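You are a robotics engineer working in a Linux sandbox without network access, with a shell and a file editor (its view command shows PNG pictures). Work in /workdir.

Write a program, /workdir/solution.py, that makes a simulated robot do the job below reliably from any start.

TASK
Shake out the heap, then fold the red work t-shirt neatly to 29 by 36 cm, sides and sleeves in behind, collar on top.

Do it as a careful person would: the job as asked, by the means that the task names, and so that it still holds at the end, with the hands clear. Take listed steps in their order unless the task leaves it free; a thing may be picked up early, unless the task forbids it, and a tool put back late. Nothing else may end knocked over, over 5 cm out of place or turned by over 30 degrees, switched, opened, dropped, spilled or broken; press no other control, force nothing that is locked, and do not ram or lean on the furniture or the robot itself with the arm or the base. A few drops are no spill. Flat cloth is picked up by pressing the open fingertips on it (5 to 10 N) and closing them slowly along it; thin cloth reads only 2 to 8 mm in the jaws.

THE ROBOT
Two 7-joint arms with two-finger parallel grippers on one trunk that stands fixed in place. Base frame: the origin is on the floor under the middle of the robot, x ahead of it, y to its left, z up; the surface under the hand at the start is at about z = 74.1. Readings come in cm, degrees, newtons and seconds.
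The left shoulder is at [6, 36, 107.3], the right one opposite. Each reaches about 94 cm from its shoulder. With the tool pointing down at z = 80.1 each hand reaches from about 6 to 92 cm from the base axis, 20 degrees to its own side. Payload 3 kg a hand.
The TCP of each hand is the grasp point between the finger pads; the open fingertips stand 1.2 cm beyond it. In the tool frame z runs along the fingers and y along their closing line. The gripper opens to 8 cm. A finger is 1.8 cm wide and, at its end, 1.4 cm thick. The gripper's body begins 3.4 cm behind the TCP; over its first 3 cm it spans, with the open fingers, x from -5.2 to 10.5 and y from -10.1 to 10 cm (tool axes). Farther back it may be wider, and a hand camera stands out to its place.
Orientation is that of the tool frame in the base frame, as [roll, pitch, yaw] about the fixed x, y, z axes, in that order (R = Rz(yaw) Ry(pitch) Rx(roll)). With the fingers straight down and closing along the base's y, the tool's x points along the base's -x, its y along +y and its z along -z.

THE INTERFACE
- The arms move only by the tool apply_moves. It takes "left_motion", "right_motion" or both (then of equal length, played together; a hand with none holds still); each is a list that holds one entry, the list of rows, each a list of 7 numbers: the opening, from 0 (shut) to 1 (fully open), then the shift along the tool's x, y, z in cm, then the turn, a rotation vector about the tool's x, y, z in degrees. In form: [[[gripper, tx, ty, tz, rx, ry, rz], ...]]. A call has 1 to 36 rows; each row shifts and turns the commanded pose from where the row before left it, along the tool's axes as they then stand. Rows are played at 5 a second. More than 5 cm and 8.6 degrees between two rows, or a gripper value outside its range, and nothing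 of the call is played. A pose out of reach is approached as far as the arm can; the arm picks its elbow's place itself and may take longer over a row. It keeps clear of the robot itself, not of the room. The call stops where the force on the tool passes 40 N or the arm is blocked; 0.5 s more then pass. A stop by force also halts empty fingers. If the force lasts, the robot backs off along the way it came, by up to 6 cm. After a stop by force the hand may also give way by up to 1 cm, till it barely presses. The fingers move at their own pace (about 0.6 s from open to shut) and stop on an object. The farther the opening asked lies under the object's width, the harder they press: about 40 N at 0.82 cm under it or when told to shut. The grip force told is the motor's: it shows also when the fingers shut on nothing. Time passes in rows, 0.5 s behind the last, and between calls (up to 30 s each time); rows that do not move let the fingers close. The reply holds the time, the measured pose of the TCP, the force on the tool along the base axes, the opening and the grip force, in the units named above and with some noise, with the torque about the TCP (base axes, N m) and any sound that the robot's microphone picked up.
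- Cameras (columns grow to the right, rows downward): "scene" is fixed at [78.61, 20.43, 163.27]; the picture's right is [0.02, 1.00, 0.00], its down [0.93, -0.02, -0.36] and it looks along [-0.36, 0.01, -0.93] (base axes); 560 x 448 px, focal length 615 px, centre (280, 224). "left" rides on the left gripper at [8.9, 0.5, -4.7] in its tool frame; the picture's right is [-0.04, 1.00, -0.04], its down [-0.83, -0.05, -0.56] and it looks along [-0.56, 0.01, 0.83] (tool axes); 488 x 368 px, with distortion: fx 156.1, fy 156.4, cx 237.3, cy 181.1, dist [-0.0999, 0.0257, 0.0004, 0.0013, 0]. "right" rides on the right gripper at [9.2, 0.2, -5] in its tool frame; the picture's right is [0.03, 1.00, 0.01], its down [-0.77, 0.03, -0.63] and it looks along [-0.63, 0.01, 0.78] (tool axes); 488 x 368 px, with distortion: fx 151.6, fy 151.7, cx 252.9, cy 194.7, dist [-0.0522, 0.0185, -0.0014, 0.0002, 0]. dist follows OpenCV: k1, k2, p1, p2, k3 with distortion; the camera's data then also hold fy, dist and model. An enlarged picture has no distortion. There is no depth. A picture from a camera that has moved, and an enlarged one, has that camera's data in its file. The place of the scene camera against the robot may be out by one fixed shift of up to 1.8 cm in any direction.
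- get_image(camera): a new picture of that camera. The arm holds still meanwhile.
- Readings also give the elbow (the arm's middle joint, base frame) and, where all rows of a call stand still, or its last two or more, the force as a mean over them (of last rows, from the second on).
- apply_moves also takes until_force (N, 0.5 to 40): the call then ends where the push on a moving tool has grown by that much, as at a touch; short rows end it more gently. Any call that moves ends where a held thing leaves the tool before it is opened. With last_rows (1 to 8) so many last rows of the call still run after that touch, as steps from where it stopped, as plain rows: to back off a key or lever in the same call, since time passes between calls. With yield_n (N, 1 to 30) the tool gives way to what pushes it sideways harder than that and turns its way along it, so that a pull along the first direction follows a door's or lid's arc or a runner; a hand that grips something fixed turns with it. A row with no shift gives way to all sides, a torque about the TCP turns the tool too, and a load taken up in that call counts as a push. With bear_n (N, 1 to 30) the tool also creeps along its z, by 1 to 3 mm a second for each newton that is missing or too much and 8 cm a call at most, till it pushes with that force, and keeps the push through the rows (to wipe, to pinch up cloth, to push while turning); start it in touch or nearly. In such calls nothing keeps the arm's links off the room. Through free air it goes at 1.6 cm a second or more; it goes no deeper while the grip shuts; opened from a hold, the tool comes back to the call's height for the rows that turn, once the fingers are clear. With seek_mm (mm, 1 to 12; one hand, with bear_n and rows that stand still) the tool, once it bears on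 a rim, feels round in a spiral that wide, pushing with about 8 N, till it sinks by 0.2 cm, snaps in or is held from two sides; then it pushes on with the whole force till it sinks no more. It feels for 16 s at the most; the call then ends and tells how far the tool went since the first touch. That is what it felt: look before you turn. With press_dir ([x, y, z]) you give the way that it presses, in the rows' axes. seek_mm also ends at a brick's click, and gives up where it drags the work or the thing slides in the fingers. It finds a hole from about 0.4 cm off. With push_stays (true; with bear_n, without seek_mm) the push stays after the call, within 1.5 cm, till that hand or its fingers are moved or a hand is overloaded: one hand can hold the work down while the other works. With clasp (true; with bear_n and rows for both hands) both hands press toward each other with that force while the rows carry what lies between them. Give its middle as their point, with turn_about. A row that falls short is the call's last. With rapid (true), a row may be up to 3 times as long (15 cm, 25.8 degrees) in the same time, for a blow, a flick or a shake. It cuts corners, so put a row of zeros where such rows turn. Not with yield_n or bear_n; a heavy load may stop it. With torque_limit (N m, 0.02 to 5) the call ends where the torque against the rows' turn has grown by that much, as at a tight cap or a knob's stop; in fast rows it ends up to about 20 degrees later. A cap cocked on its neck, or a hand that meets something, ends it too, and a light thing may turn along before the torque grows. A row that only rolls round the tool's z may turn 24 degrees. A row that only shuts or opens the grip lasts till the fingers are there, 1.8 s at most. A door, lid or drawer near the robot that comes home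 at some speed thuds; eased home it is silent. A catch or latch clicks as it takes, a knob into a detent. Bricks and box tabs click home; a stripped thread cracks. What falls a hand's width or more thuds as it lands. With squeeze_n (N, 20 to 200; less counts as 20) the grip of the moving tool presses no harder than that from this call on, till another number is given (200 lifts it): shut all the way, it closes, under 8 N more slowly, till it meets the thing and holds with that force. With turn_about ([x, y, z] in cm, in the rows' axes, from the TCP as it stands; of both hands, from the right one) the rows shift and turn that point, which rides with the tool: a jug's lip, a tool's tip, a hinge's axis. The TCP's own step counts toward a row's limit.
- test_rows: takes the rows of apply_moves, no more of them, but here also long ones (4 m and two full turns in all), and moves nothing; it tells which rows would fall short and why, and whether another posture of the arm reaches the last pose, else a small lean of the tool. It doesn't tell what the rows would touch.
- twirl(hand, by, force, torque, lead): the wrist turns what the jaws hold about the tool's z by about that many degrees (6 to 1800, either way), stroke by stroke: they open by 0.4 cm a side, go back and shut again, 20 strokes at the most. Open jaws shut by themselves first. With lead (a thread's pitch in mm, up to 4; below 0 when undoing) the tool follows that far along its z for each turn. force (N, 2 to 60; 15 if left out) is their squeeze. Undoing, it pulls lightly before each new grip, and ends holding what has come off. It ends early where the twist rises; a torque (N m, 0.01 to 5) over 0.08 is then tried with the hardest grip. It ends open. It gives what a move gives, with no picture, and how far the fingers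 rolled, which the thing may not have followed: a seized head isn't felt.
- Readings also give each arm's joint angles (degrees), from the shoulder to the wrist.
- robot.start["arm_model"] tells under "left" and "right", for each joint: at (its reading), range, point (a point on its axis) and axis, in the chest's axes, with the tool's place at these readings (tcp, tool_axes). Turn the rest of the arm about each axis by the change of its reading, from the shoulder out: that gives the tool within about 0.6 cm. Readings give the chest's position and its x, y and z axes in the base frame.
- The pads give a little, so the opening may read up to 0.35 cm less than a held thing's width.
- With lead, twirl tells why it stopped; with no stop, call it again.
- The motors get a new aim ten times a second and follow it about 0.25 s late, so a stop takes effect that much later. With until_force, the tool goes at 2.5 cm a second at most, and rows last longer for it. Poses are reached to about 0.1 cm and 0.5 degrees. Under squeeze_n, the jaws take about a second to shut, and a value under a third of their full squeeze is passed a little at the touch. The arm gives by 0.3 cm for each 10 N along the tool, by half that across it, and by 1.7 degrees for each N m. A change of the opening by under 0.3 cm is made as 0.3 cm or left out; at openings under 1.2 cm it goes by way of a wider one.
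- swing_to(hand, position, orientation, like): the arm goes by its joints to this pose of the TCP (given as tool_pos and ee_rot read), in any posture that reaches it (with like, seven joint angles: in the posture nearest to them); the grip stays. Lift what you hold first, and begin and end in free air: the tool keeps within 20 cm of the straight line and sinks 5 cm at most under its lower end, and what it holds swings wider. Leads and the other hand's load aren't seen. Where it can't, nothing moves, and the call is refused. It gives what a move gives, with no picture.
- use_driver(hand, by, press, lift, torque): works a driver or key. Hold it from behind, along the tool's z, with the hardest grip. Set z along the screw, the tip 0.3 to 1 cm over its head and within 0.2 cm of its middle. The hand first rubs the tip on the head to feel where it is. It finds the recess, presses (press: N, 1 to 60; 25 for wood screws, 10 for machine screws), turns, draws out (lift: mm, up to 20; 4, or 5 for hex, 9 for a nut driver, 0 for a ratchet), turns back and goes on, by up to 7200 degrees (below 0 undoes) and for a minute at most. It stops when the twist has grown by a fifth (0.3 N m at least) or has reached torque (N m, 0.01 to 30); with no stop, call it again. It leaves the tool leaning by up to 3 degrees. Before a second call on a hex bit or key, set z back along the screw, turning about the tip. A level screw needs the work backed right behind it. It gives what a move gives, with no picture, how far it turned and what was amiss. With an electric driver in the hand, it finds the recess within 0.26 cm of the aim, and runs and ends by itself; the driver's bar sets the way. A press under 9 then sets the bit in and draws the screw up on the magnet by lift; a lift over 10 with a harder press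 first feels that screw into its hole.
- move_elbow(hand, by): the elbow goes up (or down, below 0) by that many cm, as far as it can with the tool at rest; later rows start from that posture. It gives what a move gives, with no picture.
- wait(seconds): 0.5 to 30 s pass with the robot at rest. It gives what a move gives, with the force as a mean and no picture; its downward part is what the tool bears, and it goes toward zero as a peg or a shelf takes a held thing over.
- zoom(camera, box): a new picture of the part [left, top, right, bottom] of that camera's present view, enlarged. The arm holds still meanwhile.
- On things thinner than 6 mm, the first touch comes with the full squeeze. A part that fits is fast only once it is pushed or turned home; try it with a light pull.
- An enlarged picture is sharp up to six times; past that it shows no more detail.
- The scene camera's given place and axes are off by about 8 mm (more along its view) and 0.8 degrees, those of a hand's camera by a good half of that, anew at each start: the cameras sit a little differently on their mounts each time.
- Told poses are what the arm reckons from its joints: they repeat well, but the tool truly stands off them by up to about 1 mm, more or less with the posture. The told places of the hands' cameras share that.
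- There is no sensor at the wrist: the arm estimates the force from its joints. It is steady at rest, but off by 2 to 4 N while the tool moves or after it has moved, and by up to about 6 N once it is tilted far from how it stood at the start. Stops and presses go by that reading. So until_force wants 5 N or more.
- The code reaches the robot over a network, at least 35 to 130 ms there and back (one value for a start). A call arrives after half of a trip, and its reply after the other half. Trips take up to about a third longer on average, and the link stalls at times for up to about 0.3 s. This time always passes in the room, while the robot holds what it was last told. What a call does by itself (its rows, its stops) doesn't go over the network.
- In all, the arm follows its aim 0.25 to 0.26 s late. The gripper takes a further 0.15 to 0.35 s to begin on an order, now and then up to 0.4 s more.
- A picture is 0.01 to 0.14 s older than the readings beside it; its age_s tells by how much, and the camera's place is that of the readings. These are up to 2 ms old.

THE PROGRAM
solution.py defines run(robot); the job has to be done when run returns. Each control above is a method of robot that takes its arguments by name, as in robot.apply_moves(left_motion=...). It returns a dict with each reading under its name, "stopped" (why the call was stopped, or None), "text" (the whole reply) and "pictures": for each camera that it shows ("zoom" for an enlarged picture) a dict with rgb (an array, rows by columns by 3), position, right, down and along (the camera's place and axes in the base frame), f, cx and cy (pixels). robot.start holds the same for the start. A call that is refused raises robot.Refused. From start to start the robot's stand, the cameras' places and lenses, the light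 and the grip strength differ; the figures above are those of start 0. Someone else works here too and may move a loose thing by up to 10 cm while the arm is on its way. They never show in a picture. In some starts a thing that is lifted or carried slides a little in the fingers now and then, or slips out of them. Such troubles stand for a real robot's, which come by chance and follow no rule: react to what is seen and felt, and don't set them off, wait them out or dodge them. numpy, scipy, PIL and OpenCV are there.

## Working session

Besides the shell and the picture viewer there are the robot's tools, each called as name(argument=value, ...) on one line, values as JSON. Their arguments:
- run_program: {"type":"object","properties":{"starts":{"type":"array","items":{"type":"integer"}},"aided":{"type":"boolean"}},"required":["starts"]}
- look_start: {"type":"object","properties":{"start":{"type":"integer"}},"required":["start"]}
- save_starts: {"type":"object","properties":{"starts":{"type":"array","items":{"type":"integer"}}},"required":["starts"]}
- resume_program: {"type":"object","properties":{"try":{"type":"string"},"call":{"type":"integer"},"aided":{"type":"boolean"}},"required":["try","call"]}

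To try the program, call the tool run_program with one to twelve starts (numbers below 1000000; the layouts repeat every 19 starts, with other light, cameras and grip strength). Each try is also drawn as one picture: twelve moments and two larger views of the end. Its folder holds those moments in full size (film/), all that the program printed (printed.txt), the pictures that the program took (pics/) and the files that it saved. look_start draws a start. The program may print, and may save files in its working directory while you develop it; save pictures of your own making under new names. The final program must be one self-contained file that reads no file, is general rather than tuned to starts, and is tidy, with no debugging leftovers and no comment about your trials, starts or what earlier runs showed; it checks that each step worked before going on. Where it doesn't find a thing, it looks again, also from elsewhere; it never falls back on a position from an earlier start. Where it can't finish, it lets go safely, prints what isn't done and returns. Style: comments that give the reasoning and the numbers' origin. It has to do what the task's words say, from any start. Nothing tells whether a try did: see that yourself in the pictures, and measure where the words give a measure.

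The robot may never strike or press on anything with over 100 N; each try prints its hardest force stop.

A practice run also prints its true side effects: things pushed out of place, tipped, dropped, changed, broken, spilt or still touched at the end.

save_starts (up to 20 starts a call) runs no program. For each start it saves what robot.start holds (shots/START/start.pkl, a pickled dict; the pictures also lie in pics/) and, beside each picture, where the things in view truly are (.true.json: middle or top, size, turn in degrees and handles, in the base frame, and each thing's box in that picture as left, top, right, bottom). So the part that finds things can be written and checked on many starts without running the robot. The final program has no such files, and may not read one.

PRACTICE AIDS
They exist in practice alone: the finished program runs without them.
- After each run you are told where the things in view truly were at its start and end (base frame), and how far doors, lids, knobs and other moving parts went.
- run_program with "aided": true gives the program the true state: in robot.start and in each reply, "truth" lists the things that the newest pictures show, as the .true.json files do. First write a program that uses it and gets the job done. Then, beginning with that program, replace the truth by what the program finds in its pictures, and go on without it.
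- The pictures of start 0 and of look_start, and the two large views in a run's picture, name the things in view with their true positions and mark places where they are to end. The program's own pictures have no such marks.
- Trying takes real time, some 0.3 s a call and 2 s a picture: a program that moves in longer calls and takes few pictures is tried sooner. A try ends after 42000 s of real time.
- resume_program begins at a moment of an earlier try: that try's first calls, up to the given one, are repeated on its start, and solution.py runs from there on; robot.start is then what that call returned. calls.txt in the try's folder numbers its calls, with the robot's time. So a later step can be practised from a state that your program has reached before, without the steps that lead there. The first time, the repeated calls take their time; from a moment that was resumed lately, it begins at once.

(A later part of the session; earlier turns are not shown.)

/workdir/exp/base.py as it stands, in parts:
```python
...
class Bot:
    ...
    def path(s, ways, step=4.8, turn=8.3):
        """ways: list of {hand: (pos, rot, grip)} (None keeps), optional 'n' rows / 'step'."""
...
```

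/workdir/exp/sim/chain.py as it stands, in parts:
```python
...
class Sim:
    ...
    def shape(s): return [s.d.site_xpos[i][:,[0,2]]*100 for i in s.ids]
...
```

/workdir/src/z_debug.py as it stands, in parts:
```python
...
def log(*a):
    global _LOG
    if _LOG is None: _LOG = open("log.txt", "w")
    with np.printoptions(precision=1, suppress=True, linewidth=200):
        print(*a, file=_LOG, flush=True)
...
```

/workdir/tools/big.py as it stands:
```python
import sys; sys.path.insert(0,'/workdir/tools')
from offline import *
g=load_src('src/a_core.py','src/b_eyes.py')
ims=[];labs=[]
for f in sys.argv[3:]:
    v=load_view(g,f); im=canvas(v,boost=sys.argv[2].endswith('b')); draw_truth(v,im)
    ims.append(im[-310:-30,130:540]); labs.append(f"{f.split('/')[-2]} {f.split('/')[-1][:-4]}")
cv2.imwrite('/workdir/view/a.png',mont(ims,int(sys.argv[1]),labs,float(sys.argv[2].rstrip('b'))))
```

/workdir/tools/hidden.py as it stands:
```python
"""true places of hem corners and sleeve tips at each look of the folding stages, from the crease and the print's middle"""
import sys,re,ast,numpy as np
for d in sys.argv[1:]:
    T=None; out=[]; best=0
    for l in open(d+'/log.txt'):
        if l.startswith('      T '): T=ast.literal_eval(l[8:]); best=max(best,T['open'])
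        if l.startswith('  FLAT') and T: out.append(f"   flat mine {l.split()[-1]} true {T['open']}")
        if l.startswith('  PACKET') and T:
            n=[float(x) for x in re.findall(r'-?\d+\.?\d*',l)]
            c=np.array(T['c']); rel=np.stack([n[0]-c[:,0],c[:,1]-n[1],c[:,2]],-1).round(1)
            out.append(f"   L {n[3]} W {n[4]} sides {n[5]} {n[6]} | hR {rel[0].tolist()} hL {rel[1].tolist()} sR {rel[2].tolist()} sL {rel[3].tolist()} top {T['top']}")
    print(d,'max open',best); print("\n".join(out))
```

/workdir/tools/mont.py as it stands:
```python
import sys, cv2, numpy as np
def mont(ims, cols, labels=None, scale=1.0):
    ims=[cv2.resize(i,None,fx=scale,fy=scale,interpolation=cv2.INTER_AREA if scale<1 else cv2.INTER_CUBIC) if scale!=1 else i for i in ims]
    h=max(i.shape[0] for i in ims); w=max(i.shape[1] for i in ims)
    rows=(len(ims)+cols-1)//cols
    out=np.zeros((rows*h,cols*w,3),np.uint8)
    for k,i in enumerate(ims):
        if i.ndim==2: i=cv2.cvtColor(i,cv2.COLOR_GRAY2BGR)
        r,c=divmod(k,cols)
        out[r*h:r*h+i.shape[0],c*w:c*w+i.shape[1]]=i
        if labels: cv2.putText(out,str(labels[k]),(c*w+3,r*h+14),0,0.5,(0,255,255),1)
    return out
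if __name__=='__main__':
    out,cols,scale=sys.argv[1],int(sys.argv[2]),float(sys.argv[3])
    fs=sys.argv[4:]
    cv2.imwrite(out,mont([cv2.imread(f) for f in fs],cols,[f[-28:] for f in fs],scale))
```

run_program(starts=[100,102,103,106,107,112,114,119,2,6,9,14], aided=true)

```text
start 100: the program ran to its end; ended at 776 s after 304 calls; force stops 0; side effects: none; picture: runs/018_start100/film.png
truly, at the start (base frame, cm): red work t-shirt middle [60.0, 32.1, 78.6], its own corners (two of the hem, then the upper outer ends) [[61.0, 40.0, 74.9], [64.6, 34.5, 75.0], [49.0, 41.7, 76.0], [68.0, 42.7, 74.9]], the middle of its top edge [60.0, 23.5, 75.2], 14% lying open
truly, at the end (base frame, cm): red work t-shirt middle [54.1, 18.5, 76.0], its own corners (two of the hem, then the upper outer ends) [[41.8, 15.1, 75.6], [39.6, 23.4, 75.0], [49.9, 15.8, 74.9], [53.1, 22.0, 75.5]], the middle of its top edge [35.3, 16.4, 75.0], 30% lying open
Letting go and looking again: practice slip.
Letting go and looking again: practice slip.
The shirt is folded, collar on top, to 30.0 by 36.7 cm.
real 6438

start 102: the program ran to its end; ended at 117 s after 66 calls; force stops 0; side effects: work tee on the floor; picture: runs/018_start102/film.png
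truly, at the start (base frame, cm): red work t-shirt middle [59.1, 30.7, 78.5], its own corners (two of the hem, then the upper outer ends) [[60.4, 21.4, 74.4], [57.2, 31.7, 74.3], [72.1, 23.4, 75.3], [53.6, 23.5, 74.2]], the middle of its top edge [61.6, 41.8, 74.5], 12% lying open
truly, at the end (base frame, cm): red work t-shirt middle [47.1, -23.1, 2.8], its own corners (two of the hem, then the upper outer ends) [[45.7, -25.1, 6.5], [48.3, -12.4, 4.0], [43.5, -45.3, 0.2], [54.6, -15.6, 0.2]], the middle of its top edge [35.6, -24.9, 0.9], 20% lying open
Letting go and looking again: practice slip.
Letting go and looking again: the shirt is not to be seen on the table.
Letting go and looking again: the shirt is not to be seen on the table.
Letting go and looking again: the shirt is not to be seen on the table.
Letting go and looking again: the shirt is not to be seen on the table.
Letting go and looking again: the shirt is not to be seen on the table.
Letting go and looking again: the shirt is not to be seen on the table.
Letting go and looking again: the shirt is not to be seen on the table.
Not done: the shirt is not neatly folded to 29 by 36 cm. It is left loose.
real 708

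start 103: the program ran to its end; ended at 800 s after 304 calls; force stops 0; side effects: none; picture: runs/018_start103/film.png
truly, at the start (base frame, cm): red work t-shirt middle [64.4, 26.8, 78.3], its own corners (two of the hem, then the upper outer ends) [[64.0, 36.1, 74.2], [66.2, 25.6, 74.0], [52.2, 35.3, 75.0], [70.6, 33.4, 74.0]], the middle of its top edge [60.9, 16.0, 74.3], 12% lying open
truly, at the end (base frame, cm): red work t-shirt middle [55.3, 13.9, 75.2], its own corners (two of the hem, then the upper outer ends) [[39.6, 10.1, 74.5], [42.4, 22.3, 74.3], [49.0, 13.0, 74.0], [55.4, 17.1, 74.4]], the middle of its top edge [37.1, 10.8, 74.1], 29% lying open
Letting go and looking again: practice slip.
Letting go and looking again: practice slip.
The shirt is folded, collar on top, to 29.2 by 36.3 cm.
real 6531

start 106: the program ran to its end; ended at 742 s after 297 calls; force stops 0; side effects: none; picture: runs/018_start106/film.png
truly, at the start (base frame, cm): red work t-shirt middle [66.0, 22.7, 78.3], its own corners (two of the hem, then the upper outer ends) [[66.3, 32.0, 74.3], [67.7, 21.4, 74.1], [54.5, 32.0, 75.1], [72.7, 28.8, 74.0]], the middle of its top edge [61.7, 12.1, 74.4], 12% lying open
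truly, at the end (base frame, cm): red work t-shirt middle [56.8, 9.6, 75.2], its own corners (two of the hem, then the upper outer ends) [[41.8, 9.8, 74.5], [43.9, 19.3, 74.1], [53.7, 8.0, 74.0], [54.7, 14.4, 74.4]], the middle of its top edge [38.8, 8.4, 74.4], 28% lying open
Letting go and looking again: practice slip.
Letting go and looking again: practice slip.
Letting go and looking again: the left hand holds no cloth.
The shirt is folded, collar on top, to 28.4 by 35.0 cm.
real 6555

start 107: the program ran to its end; ended at 1329 s after 524 calls; force stops 0; side effects: none; picture: runs/018_start107/film.png
truly, at the start (base frame, cm): red work t-shirt middle [67.7, 19.2, 77.5], its own corners (two of the hem, then the upper outer ends) [[68.5, 28.5, 73.5], [69.3, 17.8, 73.3], [56.7, 29.2, 74.3], [74.7, 24.9, 73.2]], the middle of its top edge [62.7, 8.9, 73.6], 12% lying open
truly, at the end (base frame, cm): red work t-shirt middle [51.6, 36.7, 74.8], its own corners (two of the hem, then the upper outer ends) [[45.0, 10.4, 73.3], [42.6, 1.6, 73.5], [50.7, 34.8, 73.7], [56.2, 56.7, 73.5]], the middle of its top edge [60.1, 57.9, 75.3], 29% lying open
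Letting go and looking again: practice slip.
Letting go and looking again: practice slip.
Letting go and looking again: stopped in row 8 (right hand): the held thing left the tool; the commanded pose is now the measured one.
Letting go and looking again: stopped in row 5 (right hand): the held thing left the tool; the commanded pose is now the measured one.
Not done: the shirt is not neatly folded to 29 by 36 cm. It is left loose.
real 9332

start 112: the program ran to its end; ended at 1162 s after 489 calls; force stops 0; side effects: none; picture: runs/018_start112/film.png
truly, at the start (base frame, cm): red work t-shirt middle [63.7, 19.2, 78.4], its own corners (two of the hem, then the upper outer ends) [[61.0, 8.2, 74.9], [59.6, 19.2, 74.6], [74.8, 12.7, 75.8], [54.1, 12.0, 74.6]], the middle of its top edge [65.9, 30.0, 74.8], 13% lying open
truly, at the end (base frame, cm): red work t-shirt middle [48.1, 17.3, 75.3], its own corners (two of the hem, then the upper outer ends) [[52.7, 8.8, 74.7], [31.1, -20.9, 75.8], [76.0, 2.8, 74.6], [43.1, 51.1, 76.0]], the middle of its top edge [65.1, 37.8, 74.7], 54% lying open
Letting go and looking again: practice slip.
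Letting go and looking again: practice slip.
Not done: the shirt is not neatly folded to 29 by 36 cm. It is left loose.
real 9883

start 114: the program ran to its end; ended at 740 s after 298 calls; force stops 0; side effects: none; picture: runs/018_start114/film.png
truly, at the start (base frame, cm): red work t-shirt middle [66.4, 26.1, 77.9], its own corners (two of the hem, then the upper outer ends) [[67.4, 33.2, 74.3], [67.1, 23.2, 74.3], [48.3, 28.9, 74.2], [73.8, 30.1, 74.2]], the middle of its top edge [60.5, 19.2, 74.3], 14% lying open
truly, at the end (base frame, cm): red work t-shirt middle [56.7, 7.9, 75.2], its own corners (two of the hem, then the upper outer ends) [[45.5, 6.2, 74.4], [44.3, 14.0, 74.3], [52.4, 3.6, 74.2], [52.2, 8.6, 74.6]], the middle of its top edge [37.9, 9.3, 74.3], 29% lying open
Letting go and looking again: practice slip.
Letting go and looking again: practice slip.
The shirt is folded, collar on top, to 29.6 by 36.8 cm.
real 5613

start 119: the program ran to its end; ended at 1312 s after 504 calls; force stops 0; side effects: none; picture: runs/018_start119/film.png
truly, at the start (base frame, cm): red work t-shirt middle [60.0, 32.1, 78.6], its own corners (two of the hem, then the upper outer ends) [[61.0, 40.0, 74.9], [64.6, 34.5, 75.0], [49.0, 41.7, 76.0], [68.0, 42.7, 74.9]], the middle of its top edge [60.0, 23.5, 75.2], 14% lying open
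truly, at the end (base frame, cm): red work t-shirt middle [54.4, 31.9, 75.2], its own corners (two of the hem, then the upper outer ends) [[34.4, -5.0, 75.3], [76.9, -1.3, 75.0], [84.9, 49.4, 74.9], [41.5, 48.9, 75.5]], the middle of its top edge [50.7, 61.5, 75.0], 89% lying open
Letting go and looking again: practice slip.
The shirt is folded in half, but not neatly (46.0 by 34.0 cm): starting again.
Letting go and looking again: the right hand holds no cloth.
Not done: the shirt is not neatly folded to 29 by 36 cm. It is left spread out.
real 9978

start 2: the program ran to its end; ended at 1079 s after 441 calls; force stops 0; side effects: none; picture: runs/018_start2/film.png
truly, at the start (base frame, cm): red work t-shirt middle [69.9, 20.8, 78.2], its own corners (two of the hem, then the upper outer ends) [[70.5, 30.1, 74.2], [71.6, 19.5, 74.0], [58.7, 30.5, 75.0], [76.8, 26.7, 73.9]], the middle of its top edge [65.2, 10.4, 74.3], 12% lying open
truly, at the end (base frame, cm): red work t-shirt middle [55.6, 2.9, 77.2], its own corners (two of the hem, then the upper outer ends) [[56.4, -7.3, 75.9], [69.9, 5.3, 74.0], [61.3, 12.2, 73.9], [56.6, 1.4, 77.5]], the middle of its top edge [50.7, -7.8, 74.0], 15% lying open
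Letting go and looking again: practice slip.
Letting go and looking again: practice slip.
Letting go and looking again: stopped in row 10 (left hand): the held thing left the tool; the commanded pose is now the measured one.
Not done: the shirt is not neatly folded to 29 by 36 cm. It is left loose.
real 9105

start 6: the program ran to its end; ended at 690 s after 277 calls; force stops 0; side effects: none; picture: runs/018_start6/film.png
truly, at the start (base frame, cm): red work t-shirt middle [62.4, 23.7, 77.1], its own corners (two of the hem, then the upper outer ends) [[65.8, 32.1, 73.4], [67.6, 21.2, 73.3], [52.7, 27.9, 74.0], [72.7, 28.7, 73.2]], the middle of its top edge [54.0, 10.8, 73.7], 14% lying open
truly, at the end (base frame, cm): red work t-shirt middle [57.0, 6.9, 74.3], its own corners (two of the hem, then the upper outer ends) [[47.4, 4.7, 74.3], [44.0, 17.0, 73.3], [49.9, 6.0, 73.2], [58.0, 9.5, 73.6]], the middle of its top edge [38.4, 6.5, 73.7], 29% lying open
Letting go and looking again: practice slip.
Letting go and looking again: practice slip.
The shirt is folded, collar on top, to 29.8 by 35.9 cm.
real 5940

start 9: the program ran to its end; ended at 849 s after 319 calls; force stops 0; side effects: none; picture: runs/018_start9/film.png
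truly, at the start (base frame, cm): red work t-shirt middle [67.9, 16.6, 79.2], its own corners (two of the hem, then the upper outer ends) [[68.8, 25.9, 75.1], [69.5, 15.2, 74.9], [57.0, 26.8, 76.0], [75.0, 22.3, 74.9]], the middle of its top edge [62.8, 6.4, 75.2], 12% lying open
truly, at the end (base frame, cm): red work t-shirt middle [57.3, 3.2, 76.7], its own corners (two of the hem, then the upper outer ends) [[57.5, 6.0, 75.4], [43.1, 10.2, 74.9], [50.0, -0.4, 74.9], [55.0, 5.5, 75.3]], the middle of its top edge [39.1, 5.1, 75.0], 27% lying open
Letting go and looking again: the right hand holds no cloth.
The shirt is folded, collar on top, to 27.8 by 34.6 cm.
real 6938

start 14: the program ran to its end; ended at 392 s after 157 calls; force stops 0; side effects: none; picture: runs/018_start14/film.png
truly, at the start (base frame, cm): red work t-shirt middle [60.6, 23.1, 77.8], its own corners (two of the hem, then the upper outer ends) [[63.2, 10.3, 74.0], [60.5, 23.6, 73.8], [72.7, 30.6, 74.5], [56.8, 13.5, 73.8]], the middle of its top edge [66.3, 34.5, 73.9], 12% lying open
truly, at the end (base frame, cm): red work t-shirt middle [56.5, 6.1, 74.7], its own corners (two of the hem, then the upper outer ends) [[42.2, 4.7, 73.8], [44.0, 12.4, 73.8], [51.1, 2.1, 73.8], [52.4, 10.7, 74.4]], the middle of its top edge [38.0, 8.1, 73.8], 29% lying open
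The shirt is folded, collar on top, to 28.9 by 36.4 cm.
real 3632
```

```bash
cd /workdir; cat > tools/brief.sh <<'EOF'
for d in "$@"; do echo -n "== ${d#runs/}: "; grep -E "FLAT|PACKET|MISHAP|^ACT|INJECT|AGAIN|HANG|REFUSED|ONFINGERS [a-z]+ [1-9]" $d/log.txt | sed -E 's/ACT //; s/HANG \[.*\] L ([0-9]+).*/\1/; s/MISHAP practice slip//; s/MISHAP stopped in row ([0-9]+) \((.).*held thing.*/SLIP\2\1/; s/PACKET \[[^]]*\]/P/; s/FLAT \[ *[-0-9.]+ +[-0-9.]+ /F[/' | tr '\n' ' ' | sed -E 's/  */ /g; s/rope /R/g; s/stretch/St/g; s/spread/Sp/g'; echo; done
EOF
sh tools/brief.sh runs/018_*; python tools/hidden.py runs/018_* | grep -v "flat mine"
```

```text
== 018_start100: R72 St Sp F[65.8 44. 8. ] 0.857 Sp Sp F[68. 48.5 0.7] 0.972 half_fold P [179.5 36.2 56. 25.5 27.3] fill 0.84 tuck 1 AGAIN 0.32 INJECT tuck right 12 of 26 RINJECT Rleft 5 of 19 R42 R72 St Sp Sp F[67.7 46.6 4.8] 0.934 half_fold P [179.4 36.5 53.8 26.2 25.3] fill 0.85 tuck 1 AGAIN 0.4 P [178.3 36.2 39.3 14.2 25.1] fill 0.91 tuck -1 AGAIN 0.32 P [178.2 36.7 30. 15.7 14.6] fill 0.93 
== 018_start102: R74 INJECT Rleft 6 of 19 MISHAP the shirt is not to be seen on the table MISHAP the shirt is not to be seen on the table MISHAP the shirt is not to be seen on the table MISHAP the shirt is not to be seen on the table MISHAP the shirt is not to be seen on the table MISHAP the shirt is not to be seen on the table MISHAP the shirt is not to be seen on the table 
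== 018_start103: R67 St INJECT shake_out fling right 6 of 13 R66 St Sp F[66. 42.3 5.4] 0.85 Sp Sp F[67.8 47.8 2.4] 0.952 half_fold P [180. 35.2 56.4 27. 25.6] fill 0.85 tuck 1 P [180.6 35.5 41.8 14. 25.7] fill 0.88 tuck -1 INJECT tuck left 10 of 26 R63 St Sp Sp F[66.9 47.1 2.7] 0.933 half_fold P [180. 36.2 56.3 27. 27.3] fill 0.84 tuck 1 P [180. 36.8 43.1 14.8 27.2] fill 0.87 tuck -1 P [180.9 36.3 29.2 16.3 13.5] fill 0.94 
== 018_start106: R66 St INJECT shake_out hang right 4 of 9 R72 St Sp Sp F[67. 46.7 0.6] 0.938 half_fold INJECT fold_in_half fling right 4 of 11 RMISHAP the left hand holds no cloth R68 St R76 St Sp Sp F[67.2 45.9 1.4] 0.908 half_fold P [180.5 34.5 55.7 27.2 26.5] fill 0.85 tuck 1 P [180.8 34.4 42.7 14.4 27.1] fill 0.89 tuck -1 P [183.7 35. 28.4 15.9 12.7] fill 0.94 
== 018_start107: R70 St INJECT shake_out hang left 4 of 9 R56 R73 St R77 St Sp Sp F[67.4 45.8 1.1] 0.924 half_fold INJECT fold_in_half hang right 2 of 12 Sp Sp F[67.4 46.3 0.3] 0.93 half_fold SLIPr8 R78 St R74 St Sp Sp F[65.5 51.8 3.5] 0.876 Sp Sp F[64.9 49.2 7.1] 0.849 Sp Sp F[62.7 46.7 4.6] 0.832 Sp Sp F[61.2 46.6 3.5] 0.81 R74 St R72 St R74 St SLIPr5 
== 018_start112: R44 R77 St R79 St Sp INJECT Sp fling left 6 of 15 R70 St R76 St R77 St Sp R77 St R76 St R78 St R79 St Sp Sp F[66. 45.6 3.3] 0.875 Sp Sp F[ 64.8 44.8 0.9] 0.86 half_fold P [179.1 36. 48.1 19.8 27.7] fill 0.89 tuck 1 INJECT tuck left 3 of 26 R53 R77 St 
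== 018_start114: R65 St R77 St Sp INJECT Sp hang right 3 of 12 Sp Sp F[68.9 45.9 1.8] 0.932 half_fold INJECT fold_in_half hang left 4 of 12 R76 St R75 St Sp Sp F[69. 46.6 1.8] 0.943 half_fold P [178.5 37.1 59.2 26.4 29.8] fill 0.81 tuck 1 P [179. 36.8 44.7 13.5 30.5] fill 0.85 tuck -1 P [179.3 36.8 29.6 14.4 15.3] fill 0.95 
== 018_start119: R73 St Sp INJECT Sp fling right 11 of 15 R74 St Sp Sp F[ 65.3 43.4 1. ] 0.832 Sp Sp F[64.9 43.5 1.1] 0.84 Sp Sp F[ 64.9 45.6 6.5] 0.835 half_fold P [180. 34. 46. 18.3 27.7] fill 0.92 R71 St R75 St R73 St R74 St Sp Sp MISHAP the right hand holds no cloth R67 St Sp F[62.3 45.4 7.5] 0.819 Sp Sp F[64.2 44.8 11.7] 0.802 Sp Sp 
== 018_start14: R43 R74 St R75 St Sp F[66.1 47.6 3.4] 0.924 half_fold P [179.5 37. 57.7 27.6 26.4] fill 0.82 tuck 1 P [180.8 36.3 41.7 13.6 26.6] fill 0.88 tuck -1 P [181.5 36.4 28.9 14.2 15. ] fill 0.96 
== 018_start2: R70 INJECT Rleft 11 of 18 R75 St R76 St Sp INJECT Sp hang left 4 of 9 R72 St R70 St R70 St Sp F[ 55.7 63.9 18.6] 0.754 R67 St R73 St Sp F[ 57.3 64.3 17.6] 0.76 R74 St Sp R74 St Sp F[63.2 43.7 9.5] 0.814 Sp Sp F[ 66. 46.3 3. ] 0.889 half_fold SLIPl10 
== 018_start6: R60 St INJECT shake_out fling left 9 of 13 R74 St R78 St Sp F[65.2 48.3 4.5] 0.903 half_fold INJECT fold_in_half hang right 4 of 9 R71 St Sp Sp F[66.7 45.6 1.9] 0.902 half_fold P [178.5 36.7 50.1 23.5 25.5] fill 0.88 tuck 1 AGAIN 0.39 P [178.4 36. 39.5 13.9 25.3] fill 0.9 tuck -1 AGAIN 0.39 P [179.7 35.9 29.8 15.7 14.5] fill 0.92 
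== 018_start9: R66 St Sp F[60.3 59.6 37.7] 0.744 Sp Sp F[66.3 49.4 17.9] 0.856 Sp MISHAP the right hand holds no cloth R45 R56 St R72 St Sp Sp F[ 67.7 42.8 3.1] 0.872 Sp Sp F[67.9 43.6 1.4] 0.901 half_fold P [180. 35.2 53.1 27.9 23. ] fill 0.85 tuck 1 P [180.6 35.8 37.9 14.2 23. ] fill 0.9 tuck -1 P [181.1 34.6 27.8 15.7 12.3] fill 0.95 
runs/018_start100 max open 0.91
   L 36.2 W 56.0 sides 25.5 27.3 | hR [32.0, -22.5, 0.2] hL [31.0, 23.6, 1.5] sR [25.3, 24.6, 1.2] sL [24.5, -24.0, 2.2] top 3.8
   L 36.5 W 53.8 sides 26.2 25.3 | hR [28.3, -18.5, 1.1] hL [31.1, 23.8, 0.8] sR [24.4, 26.1, 0.7] sL [24.0, -15.7, 2.7] top 3.6
   L 36.2 W 39.3 sides 14.2 25.1 | hR [28.4, -19.0, 1.3] hL [30.1, 6.9, 0.2] sR [20.4, -2.1, 0.1] sL [23.8, -14.9, 2.6] top 4.3
   L 36.7 W 30.0 sides 15.7 14.6 | hR [28.3, -0.6, 0.8] hL [29.9, 7.8, 0.2] sR [20.2, -0.6, 0.1] sL [16.5, 5.4, 0.7] top 4.7
runs/018_start102 max open 0.2

runs/018_start103 max open 0.9
   L 35.2 W 56.4 sides 27.0 25.6 | hR [30.6, -24.5, 0.1] hL [32.8, 21.5, 1.4] sR [23.8, 25.6, 0.5] sL [24.0, -20.4, 2.4] top 3.6
   L 35.5 W 41.8 sides 14.0 25.7 | hR [30.2, -25.0, 0.1] hL [31.0, 6.1, 0.1] sR [20.5, -4.1, 0.1] sL [23.6, -20.6, 2.4] top 3.6
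   L 36.2 W 56.3 sides 27.0 27.3 | hR [31.7, -21.3, 0.1] hL [27.7, 18.7, 0.1] sR [22.2, 25.2, 0.1] sL [22.7, -21.2, 2.8] top 3.9
   L 36.8 W 43.1 sides 14.8 27.2 | hR [31.4, -21.7, 0.1] hL [29.9, 7.9, 0.4] sR [22.8, -1.1, 0.1] sL [22.4, -21.2, 2.8] top 4.5
   L 36.3 W 29.2 sides 16.3 13.5 | hR [31.9, -2.8, 0.6] hL [29.6, 9.5, 0.4] sR [22.6, 0.5, 0.1] sL [16.4, 4.9, 0.5] top 4.9
runs/018_start106 max open 0.91
   L 34.5 W 55.7 sides 27.2 26.5 | hR [31.2, -21.4, 0.1] hL [27.6, 17.7, 0.4] sR [20.8, 23.4, 0.1] sL [25.2, -24.1, 1.8] top 3.7
   L 34.4 W 42.7 sides 14.4 27.1 | hR [31.0, -22.9, 0.1] hL [30.2, 7.7, 0.1] sR [19.4, -2.4, 0.0] sL [24.8, -24.3, 2.0] top 3.8
   L 35.0 W 28.4 sides 15.9 12.7 | hR [31.6, -1.1, 0.5] hL [30.7, 8.6, 0.1] sR [19.6, -1.5, 0.0] sL [19.3, 5.0, 0.4] top 4.6
runs/018_start107 max open 0.9
runs/018_start112 max open 0.85
   L 36.0 W 48.1 sides 19.8 27.7 | hR [26.9, -22.3, 0.1] hL [25.9, 18.1, 0.5] sR [26.0, 18.4, 0.8] sL [25.9, -23.5, 2.0] top 3.2
runs/018_start114 max open 0.87
   L 37.1 W 59.2 sides 26.4 29.8 | hR [25.6, -23.4, 1.2] hL [27.6, 22.2, 0.6] sR [23.3, 25.4, 0.1] sL [23.1, -25.4, 0.1] top 3.0
   L 36.8 W 44.7 sides 13.5 30.5 | hR [26.0, -23.8, 1.3] hL [28.0, 4.5, 0.2] sR [19.6, -5.2, 0.1] sL [23.2, -26.8, 0.1] top 3.5
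   L 36.8 W 29.6 sides 14.4 15.3 | hR [26.6, -1.7, 0.3] hL [28.3, 6.0, 0.2] sR [19.5, -3.8, 0.1] sL [20.0, 1.2, 0.5] top 4.1
runs/018_start119 max open 0.89
   L 34.0 W 46.0 sides 18.3 27.7 | hR [30.8, -23.0, 0.1] hL [31.5, 12.9, 0.2] sR [25.4, 10.0, 0.4] sL [24.0, -22.5, 2.1] top 4.4
runs/018_start14 max open 0.87
   L 37.0 W 57.7 sides 27.6 26.4 | hR [30.3, -23.8, 0.1] hL [30.3, 22.6, 0.5] sR [24.0, 26.7, 0.1] sL [25.6, -22.6, 1.1] top 2.4
   L 36.3 W 41.7 sides 13.6 26.6 | hR [30.0, -24.3, 0.1] hL [29.3, 4.6, 0.9] sR [21.3, -5.0, 0.1] sL [25.4, -23.0, 1.1] top 2.9
   L 36.4 W 28.9 sides 14.2 15.0 | hR [30.4, -3.4, 0.1] hL [29.4, 4.5, 0.1] sR [21.2, -4.9, 0.1] sL [20.9, 3.8, 0.7] top 3.1
runs/018_start2 max open 0.86
runs/018_start6 max open 0.88
   L 36.7 W 50.1 sides 23.5 25.5 | hR [25.6, -19.7, 0.2] hL [30.5, 21.6, 0.5] sR [26.4, 21.1, 0.5] sL [26.9, -20.8, 3.2] top 4.5
   L 36.0 W 39.5 sides 13.9 25.3 | hR [25.8, -19.4, 0.3] hL [30.3, 9.3, 0.1] sR [23.5, -1.3, 0.0] sL [27.0, -20.2, 3.2] top 4.4
   L 35.9 W 29.8 sides 15.7 14.5 | hR [26.0, -1.4, 1.1] hL [30.4, 10.6, 0.1] sR [23.6, 0.1, 0.0] sL [15.8, 4.2, 0.4] top 3.6
runs/018_start9 max open 0.85
   L 35.2 W 53.1 sides 27.9 23.0 | hR [28.5, -13.8, 1.2] hL [29.7, 23.2, 1.2] sR [22.7, 26.9, 0.1] sL [20.5, -11.7, 2.2] top 3.9
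   L 35.8 W 37.9 sides 14.2 23.0 | hR [28.4, -14.5, 1.0] hL [29.9, 4.5, 0.1] sR [20.9, -3.6, 0.1] sL [20.4, -12.1, 1.8] top 4.1
   L 34.6 W 27.8 sides 15.7 12.3 | hR [14.8, 5.5, 0.6] hL [29.7, 6.8, 0.1] sR [20.9, -2.2, 0.1] sL [17.2, 4.5, 0.5] top 6.3
```

```bash
cd /workdir && cat tools/story.py; python tools/story.py 0.55 runs/018_start112 runs/018_start2; python -c "
import cv2; print(cv2.imread('view/a.png').shape)"
```

```text
"""One row per try: all full looks (repeats dropped). usage: story.py scale dirs..."""
import sys,glob,cv2,numpy as np,re
sys.path.insert(0,'/workdir/tools')
from mont import mont
sc=float(sys.argv[1]); rows=[]
for d in sys.argv[2:]:
    fs=[f for f in sorted(glob.glob(d+'/v*.jpg'))]
    ims=[(f,cv2.imread(f)) for f in fs]; ims=[(f,i) for f,i in ims if i.shape[1]>500]
    if 'c9.' in ims[0][0] or 'c10.' in ims[0][0]: ims=ims[1:]
    keep=[]
    red=lambda i:(i[...,2].astype(int)>i[...,1]*1.3)
    for f,i in ims:
        if keep and (red(i)^red(keep[-1][1])).sum()<3000: keep[-1]=(f,i)
        else: keep.append((f,i))
    rows.append([(d.split('start')[-1]+' '+f.split('/')[-1][:-4],i[-330:-10,110:540]) for f,i in keep[-9:]])
    items=[re.sub(r'\s+',' ',l.strip())[:60] if not l.startswith(('  FIT','  HANG')) else ('m'+re.search(r'misfit (\S+)',l).group(1) if 'FIT' in l else 'L'+l.split()[-1]) for l in open(d+'/log.txt') if l.startswith(('ACT','MISHAP','Traceback','  FIT','  HANG'))]
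    print(d.split('/')[-1], ' | '.join(items).replace('ACT ','')[:420])
n=max(map(len,rows)); blank=('',np.zeros((320,430,3),np.uint8))
flat=[x for r in rows for x in r+[blank]*(n-len(r))]
cv2.imwrite('/workdir/view/a.png',mont([x[1] for x in flat],n,[x[0] for x in flat],sc))
018_start112 rope | L44.0 | rope | L77.8 | stretch | m0.51 | m0.52 | m0.52 | m0.55 | m0.55 | m0.6 | rope | L79.2 | stretch | m0.45 | spread | MISHAP practice slip | rope | L70.2 | stretch | m0.38 | m0.38 | m0.38 | rope | L76.0 | stretch | m0.81 | m0.81 | rope | L77.0 | stretch | m1.0 | spread | rope | L77.0 | stretch | m0.67 | m0.67 | rope | L76.5 | stretch | rope | L78.8 | stretch | m0.49 | m0.49 | m0.49 | m0.49 | m0.49 | m0.5 |
018_start2 rope | L70.0 | MISHAP practice slip | rope | L75.2 | stretch | m0.5 | m0.51 | m0.53 | m0.65 | m0.65 | rope | L76.5 | stretch | m0.94 | spread | MISHAP practice slip | rope | L72.5 | stretch | rope | L70.5 | stretch | m0.61 | m0.64 | m0.67 | m0.67 | m0.67 | m0.67 | rope | L70.5 | stretch | m0.66 | spread | m1.22 | rope | L67.8 | stretch | rope | L73.8 | stretch | m0.8 | spread | rope | L74.8 | stretch | m0.78 | m0.79 
(352, 2133, 3)
```

View /workdir/view/a.png

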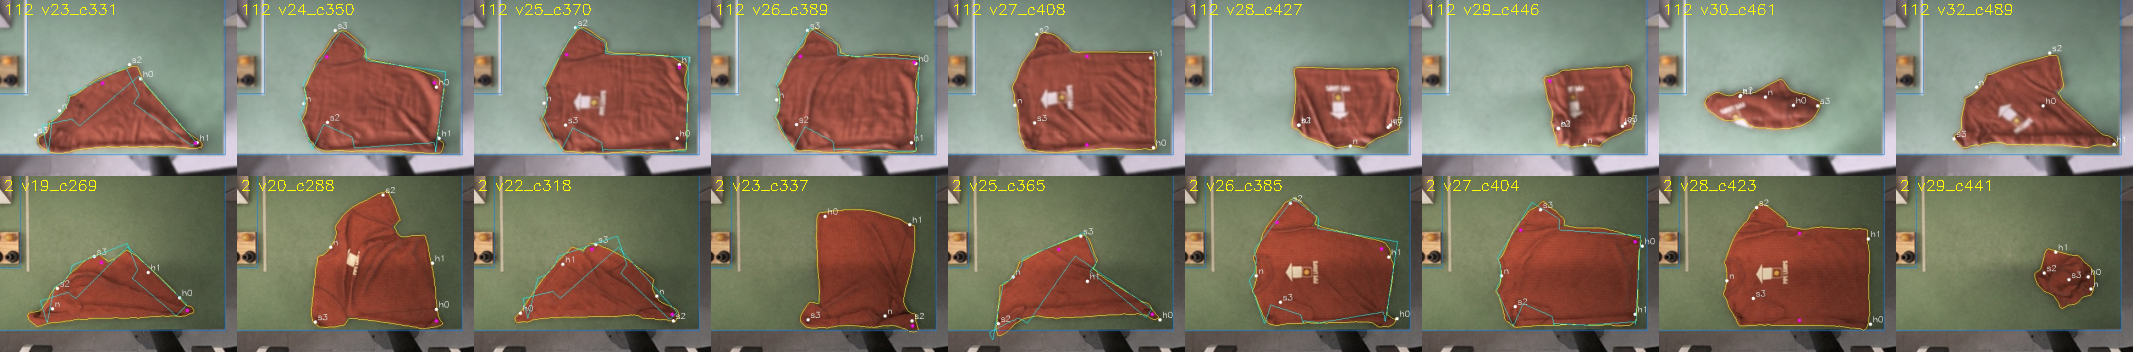

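```bash
cd /workdir && cat > tools/alllooks.py <<'EOF'
"""usage: alllooks.py cols scale dirs... : every full look, labelled with the step that followed"""
import sys,glob,cv2,numpy as np,re
sys.path.insert(0,'/workdir/tools')
from mont import mont
ims=[];labs=[]
for d in sys.argv[3:]:
    d,*rng=d.split(':'); L=open(d+'/log.txt').read()
    for f in sorted(glob.glob(d+'/v*.jpg'))[1:]:
        i=cv2.imread(f); n=f.split('/')[-1][:-4]
        if i.shape[1]<500 or (rng and not int(rng[0])<=int(n[1:3])<=int(rng[1])): continue
        m=re.search(r'^ACT (.*)',L[L.index('VIEW '+n):],re.M)
        ims.append(i[-330:-10,110:540]); labs.append(d.split('start')[-1]+' '+n[:3]+' >'+(m[1] if m else ''))
cv2.imwrite('/workdir/view/a.png',mont(ims,int(sys.argv[1]),labs,float(sys.argv[2])))
EOF
python tools/alllooks.py 8 0.55 runs/018_start112:0:22 runs/018_start2:0:18 runs/018_start119
```

```text
(no output)
```

View /workdir/view/a.png

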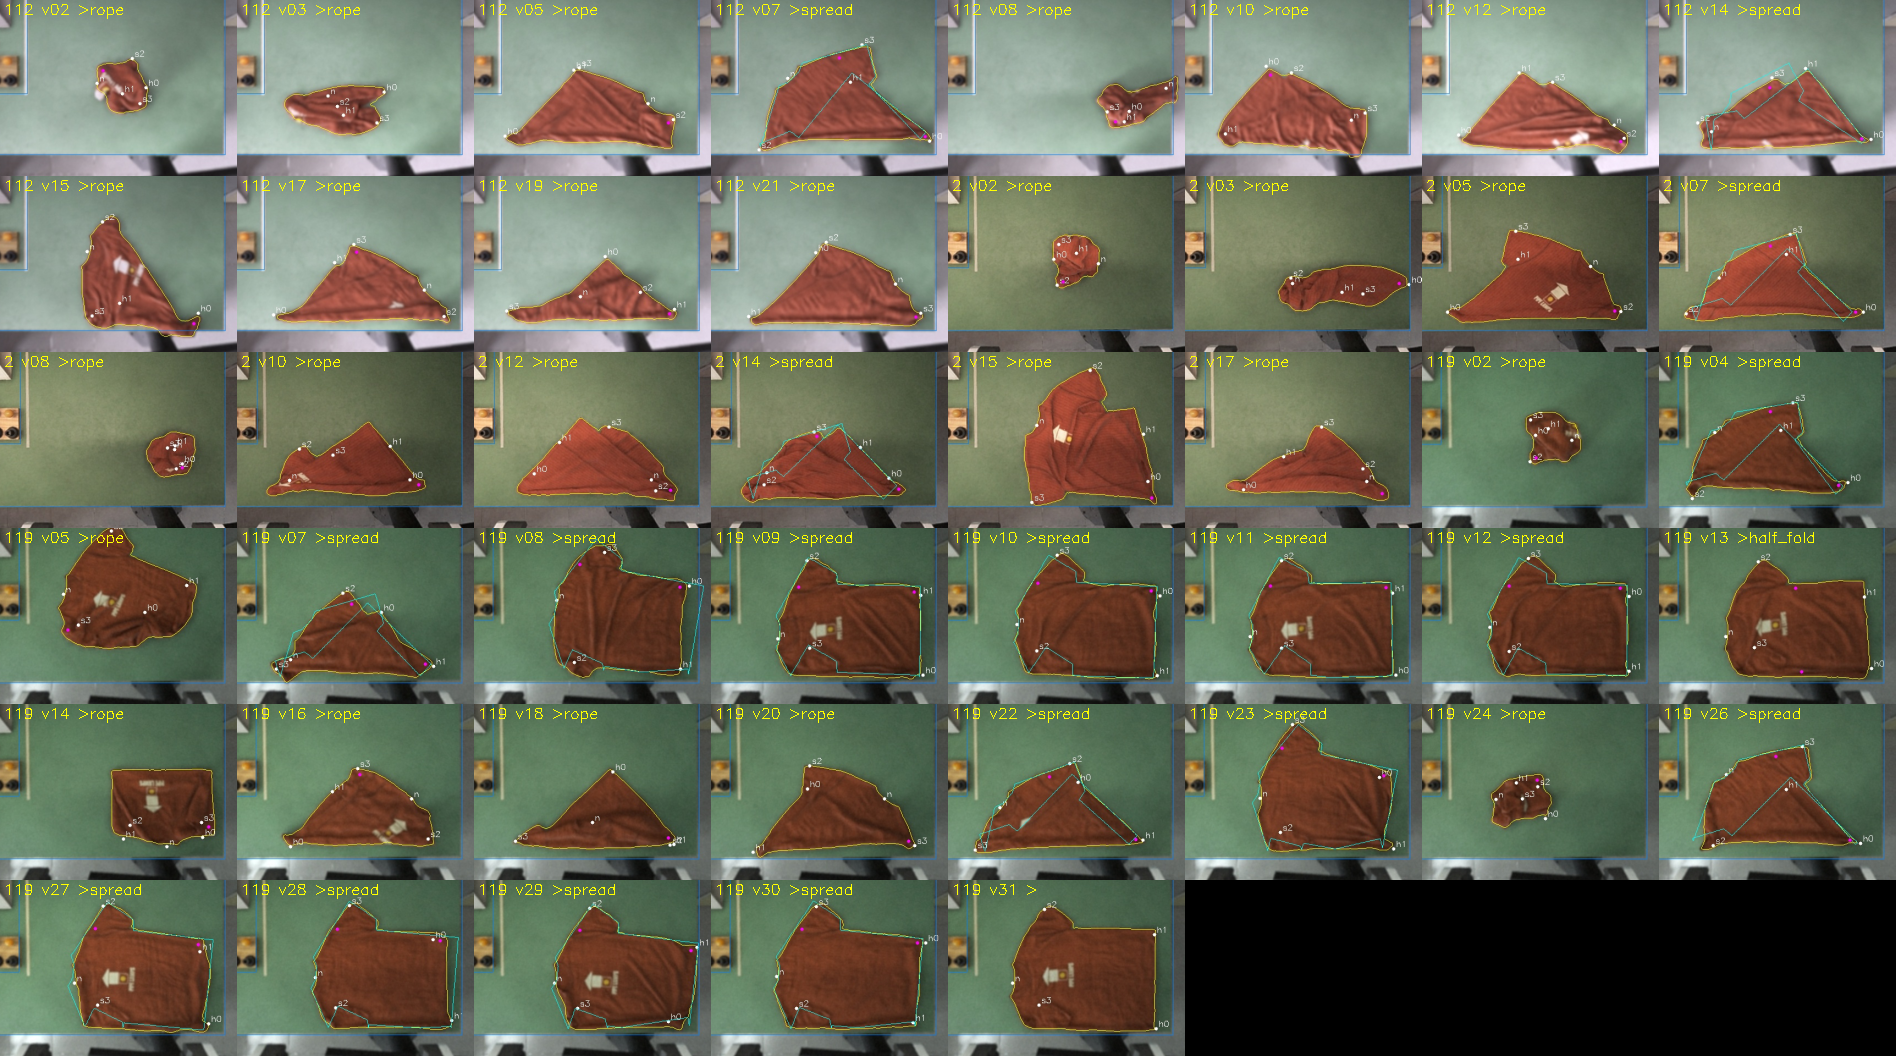

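```bash
cd /workdir && python tools/big.py 5 0.9b runs/018_start119/v{08,09,10,11,13}_*.pkl runs/018_start112/v2{4,5,6,7,8}_*.pkl $(ls runs/018_start107/v*.pkl | sed -n '19,27p') ; for s in 119 112 107 100 114; do echo -n "$s: "; grep -E "^ACT spread|TAUT|VIEW" runs/018_start$s/log.txt | awk '/ACT/{f=1} f&&/TAUT/{printf "%s>%s ",$2,$3} f&&/VIEW/{printf "%s:%s | ",substr($2,1,3),$4; f=0}'; echo; done
```

```text
119: 43.8>57.6 v05:2292 | 41.2>50.7 v08:2767 | 44.8>57.8 v09:2794 | 50.7>56.7 v10:2803 | 49.7>57.2 v11:2821 | 50.5>57.4 v12:2733 | 48.7>57.0 v13:2804 | 46.8>54.2 v23:2616 | v24:470 | 49.0>54.1 v27:2749 | 45.4>50.9 v28:2750 | 45.1>50.0 v29:2692 | 49.5>57.6 v30:2923 | 51.0>56.2 v31:3029 | 
112: 51.1>56.9 v08:493 | 45.9>53.3 v15:1482 | 48.4>58.2 v24:2612 | 48.3>54.7 v25:2940 | 49.7>56.5 v26:2852 | 49.9>57.8 v27:2889 | 
107: 50.1>57.1 v10:2963 | 51.7>59.6 v11:3102 | 48.6>60.2 v13:3073 | 54.4>58.9 v14:3122 | 49.2>57.5 v20:2808 | 50.5>56.3 v21:2944 | 47.4>56.8 v22:2845 | 49.0>58.4 v23:2850 | 47.6>56.0 v24:2827 | 49.5>57.6 v25:2796 | 48.6>55.4 v26:2831 | 49.3>55.6 v27:2722 | 
100: 51.8>58.4 v05:2879 | 53.1>58.2 v06:3246 | 54.3>58.0 v07:3266 | 51.6>58.2 v14:3156 | 54.0>57.0 v15:3139 | 
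114: v07:1807 | 53.7>61.8 v08:2565 | 52.3>59.5 v09:3131 | 51.0>58.6 v15:3092 | 52.8>57.5 v16:3169 | 
```

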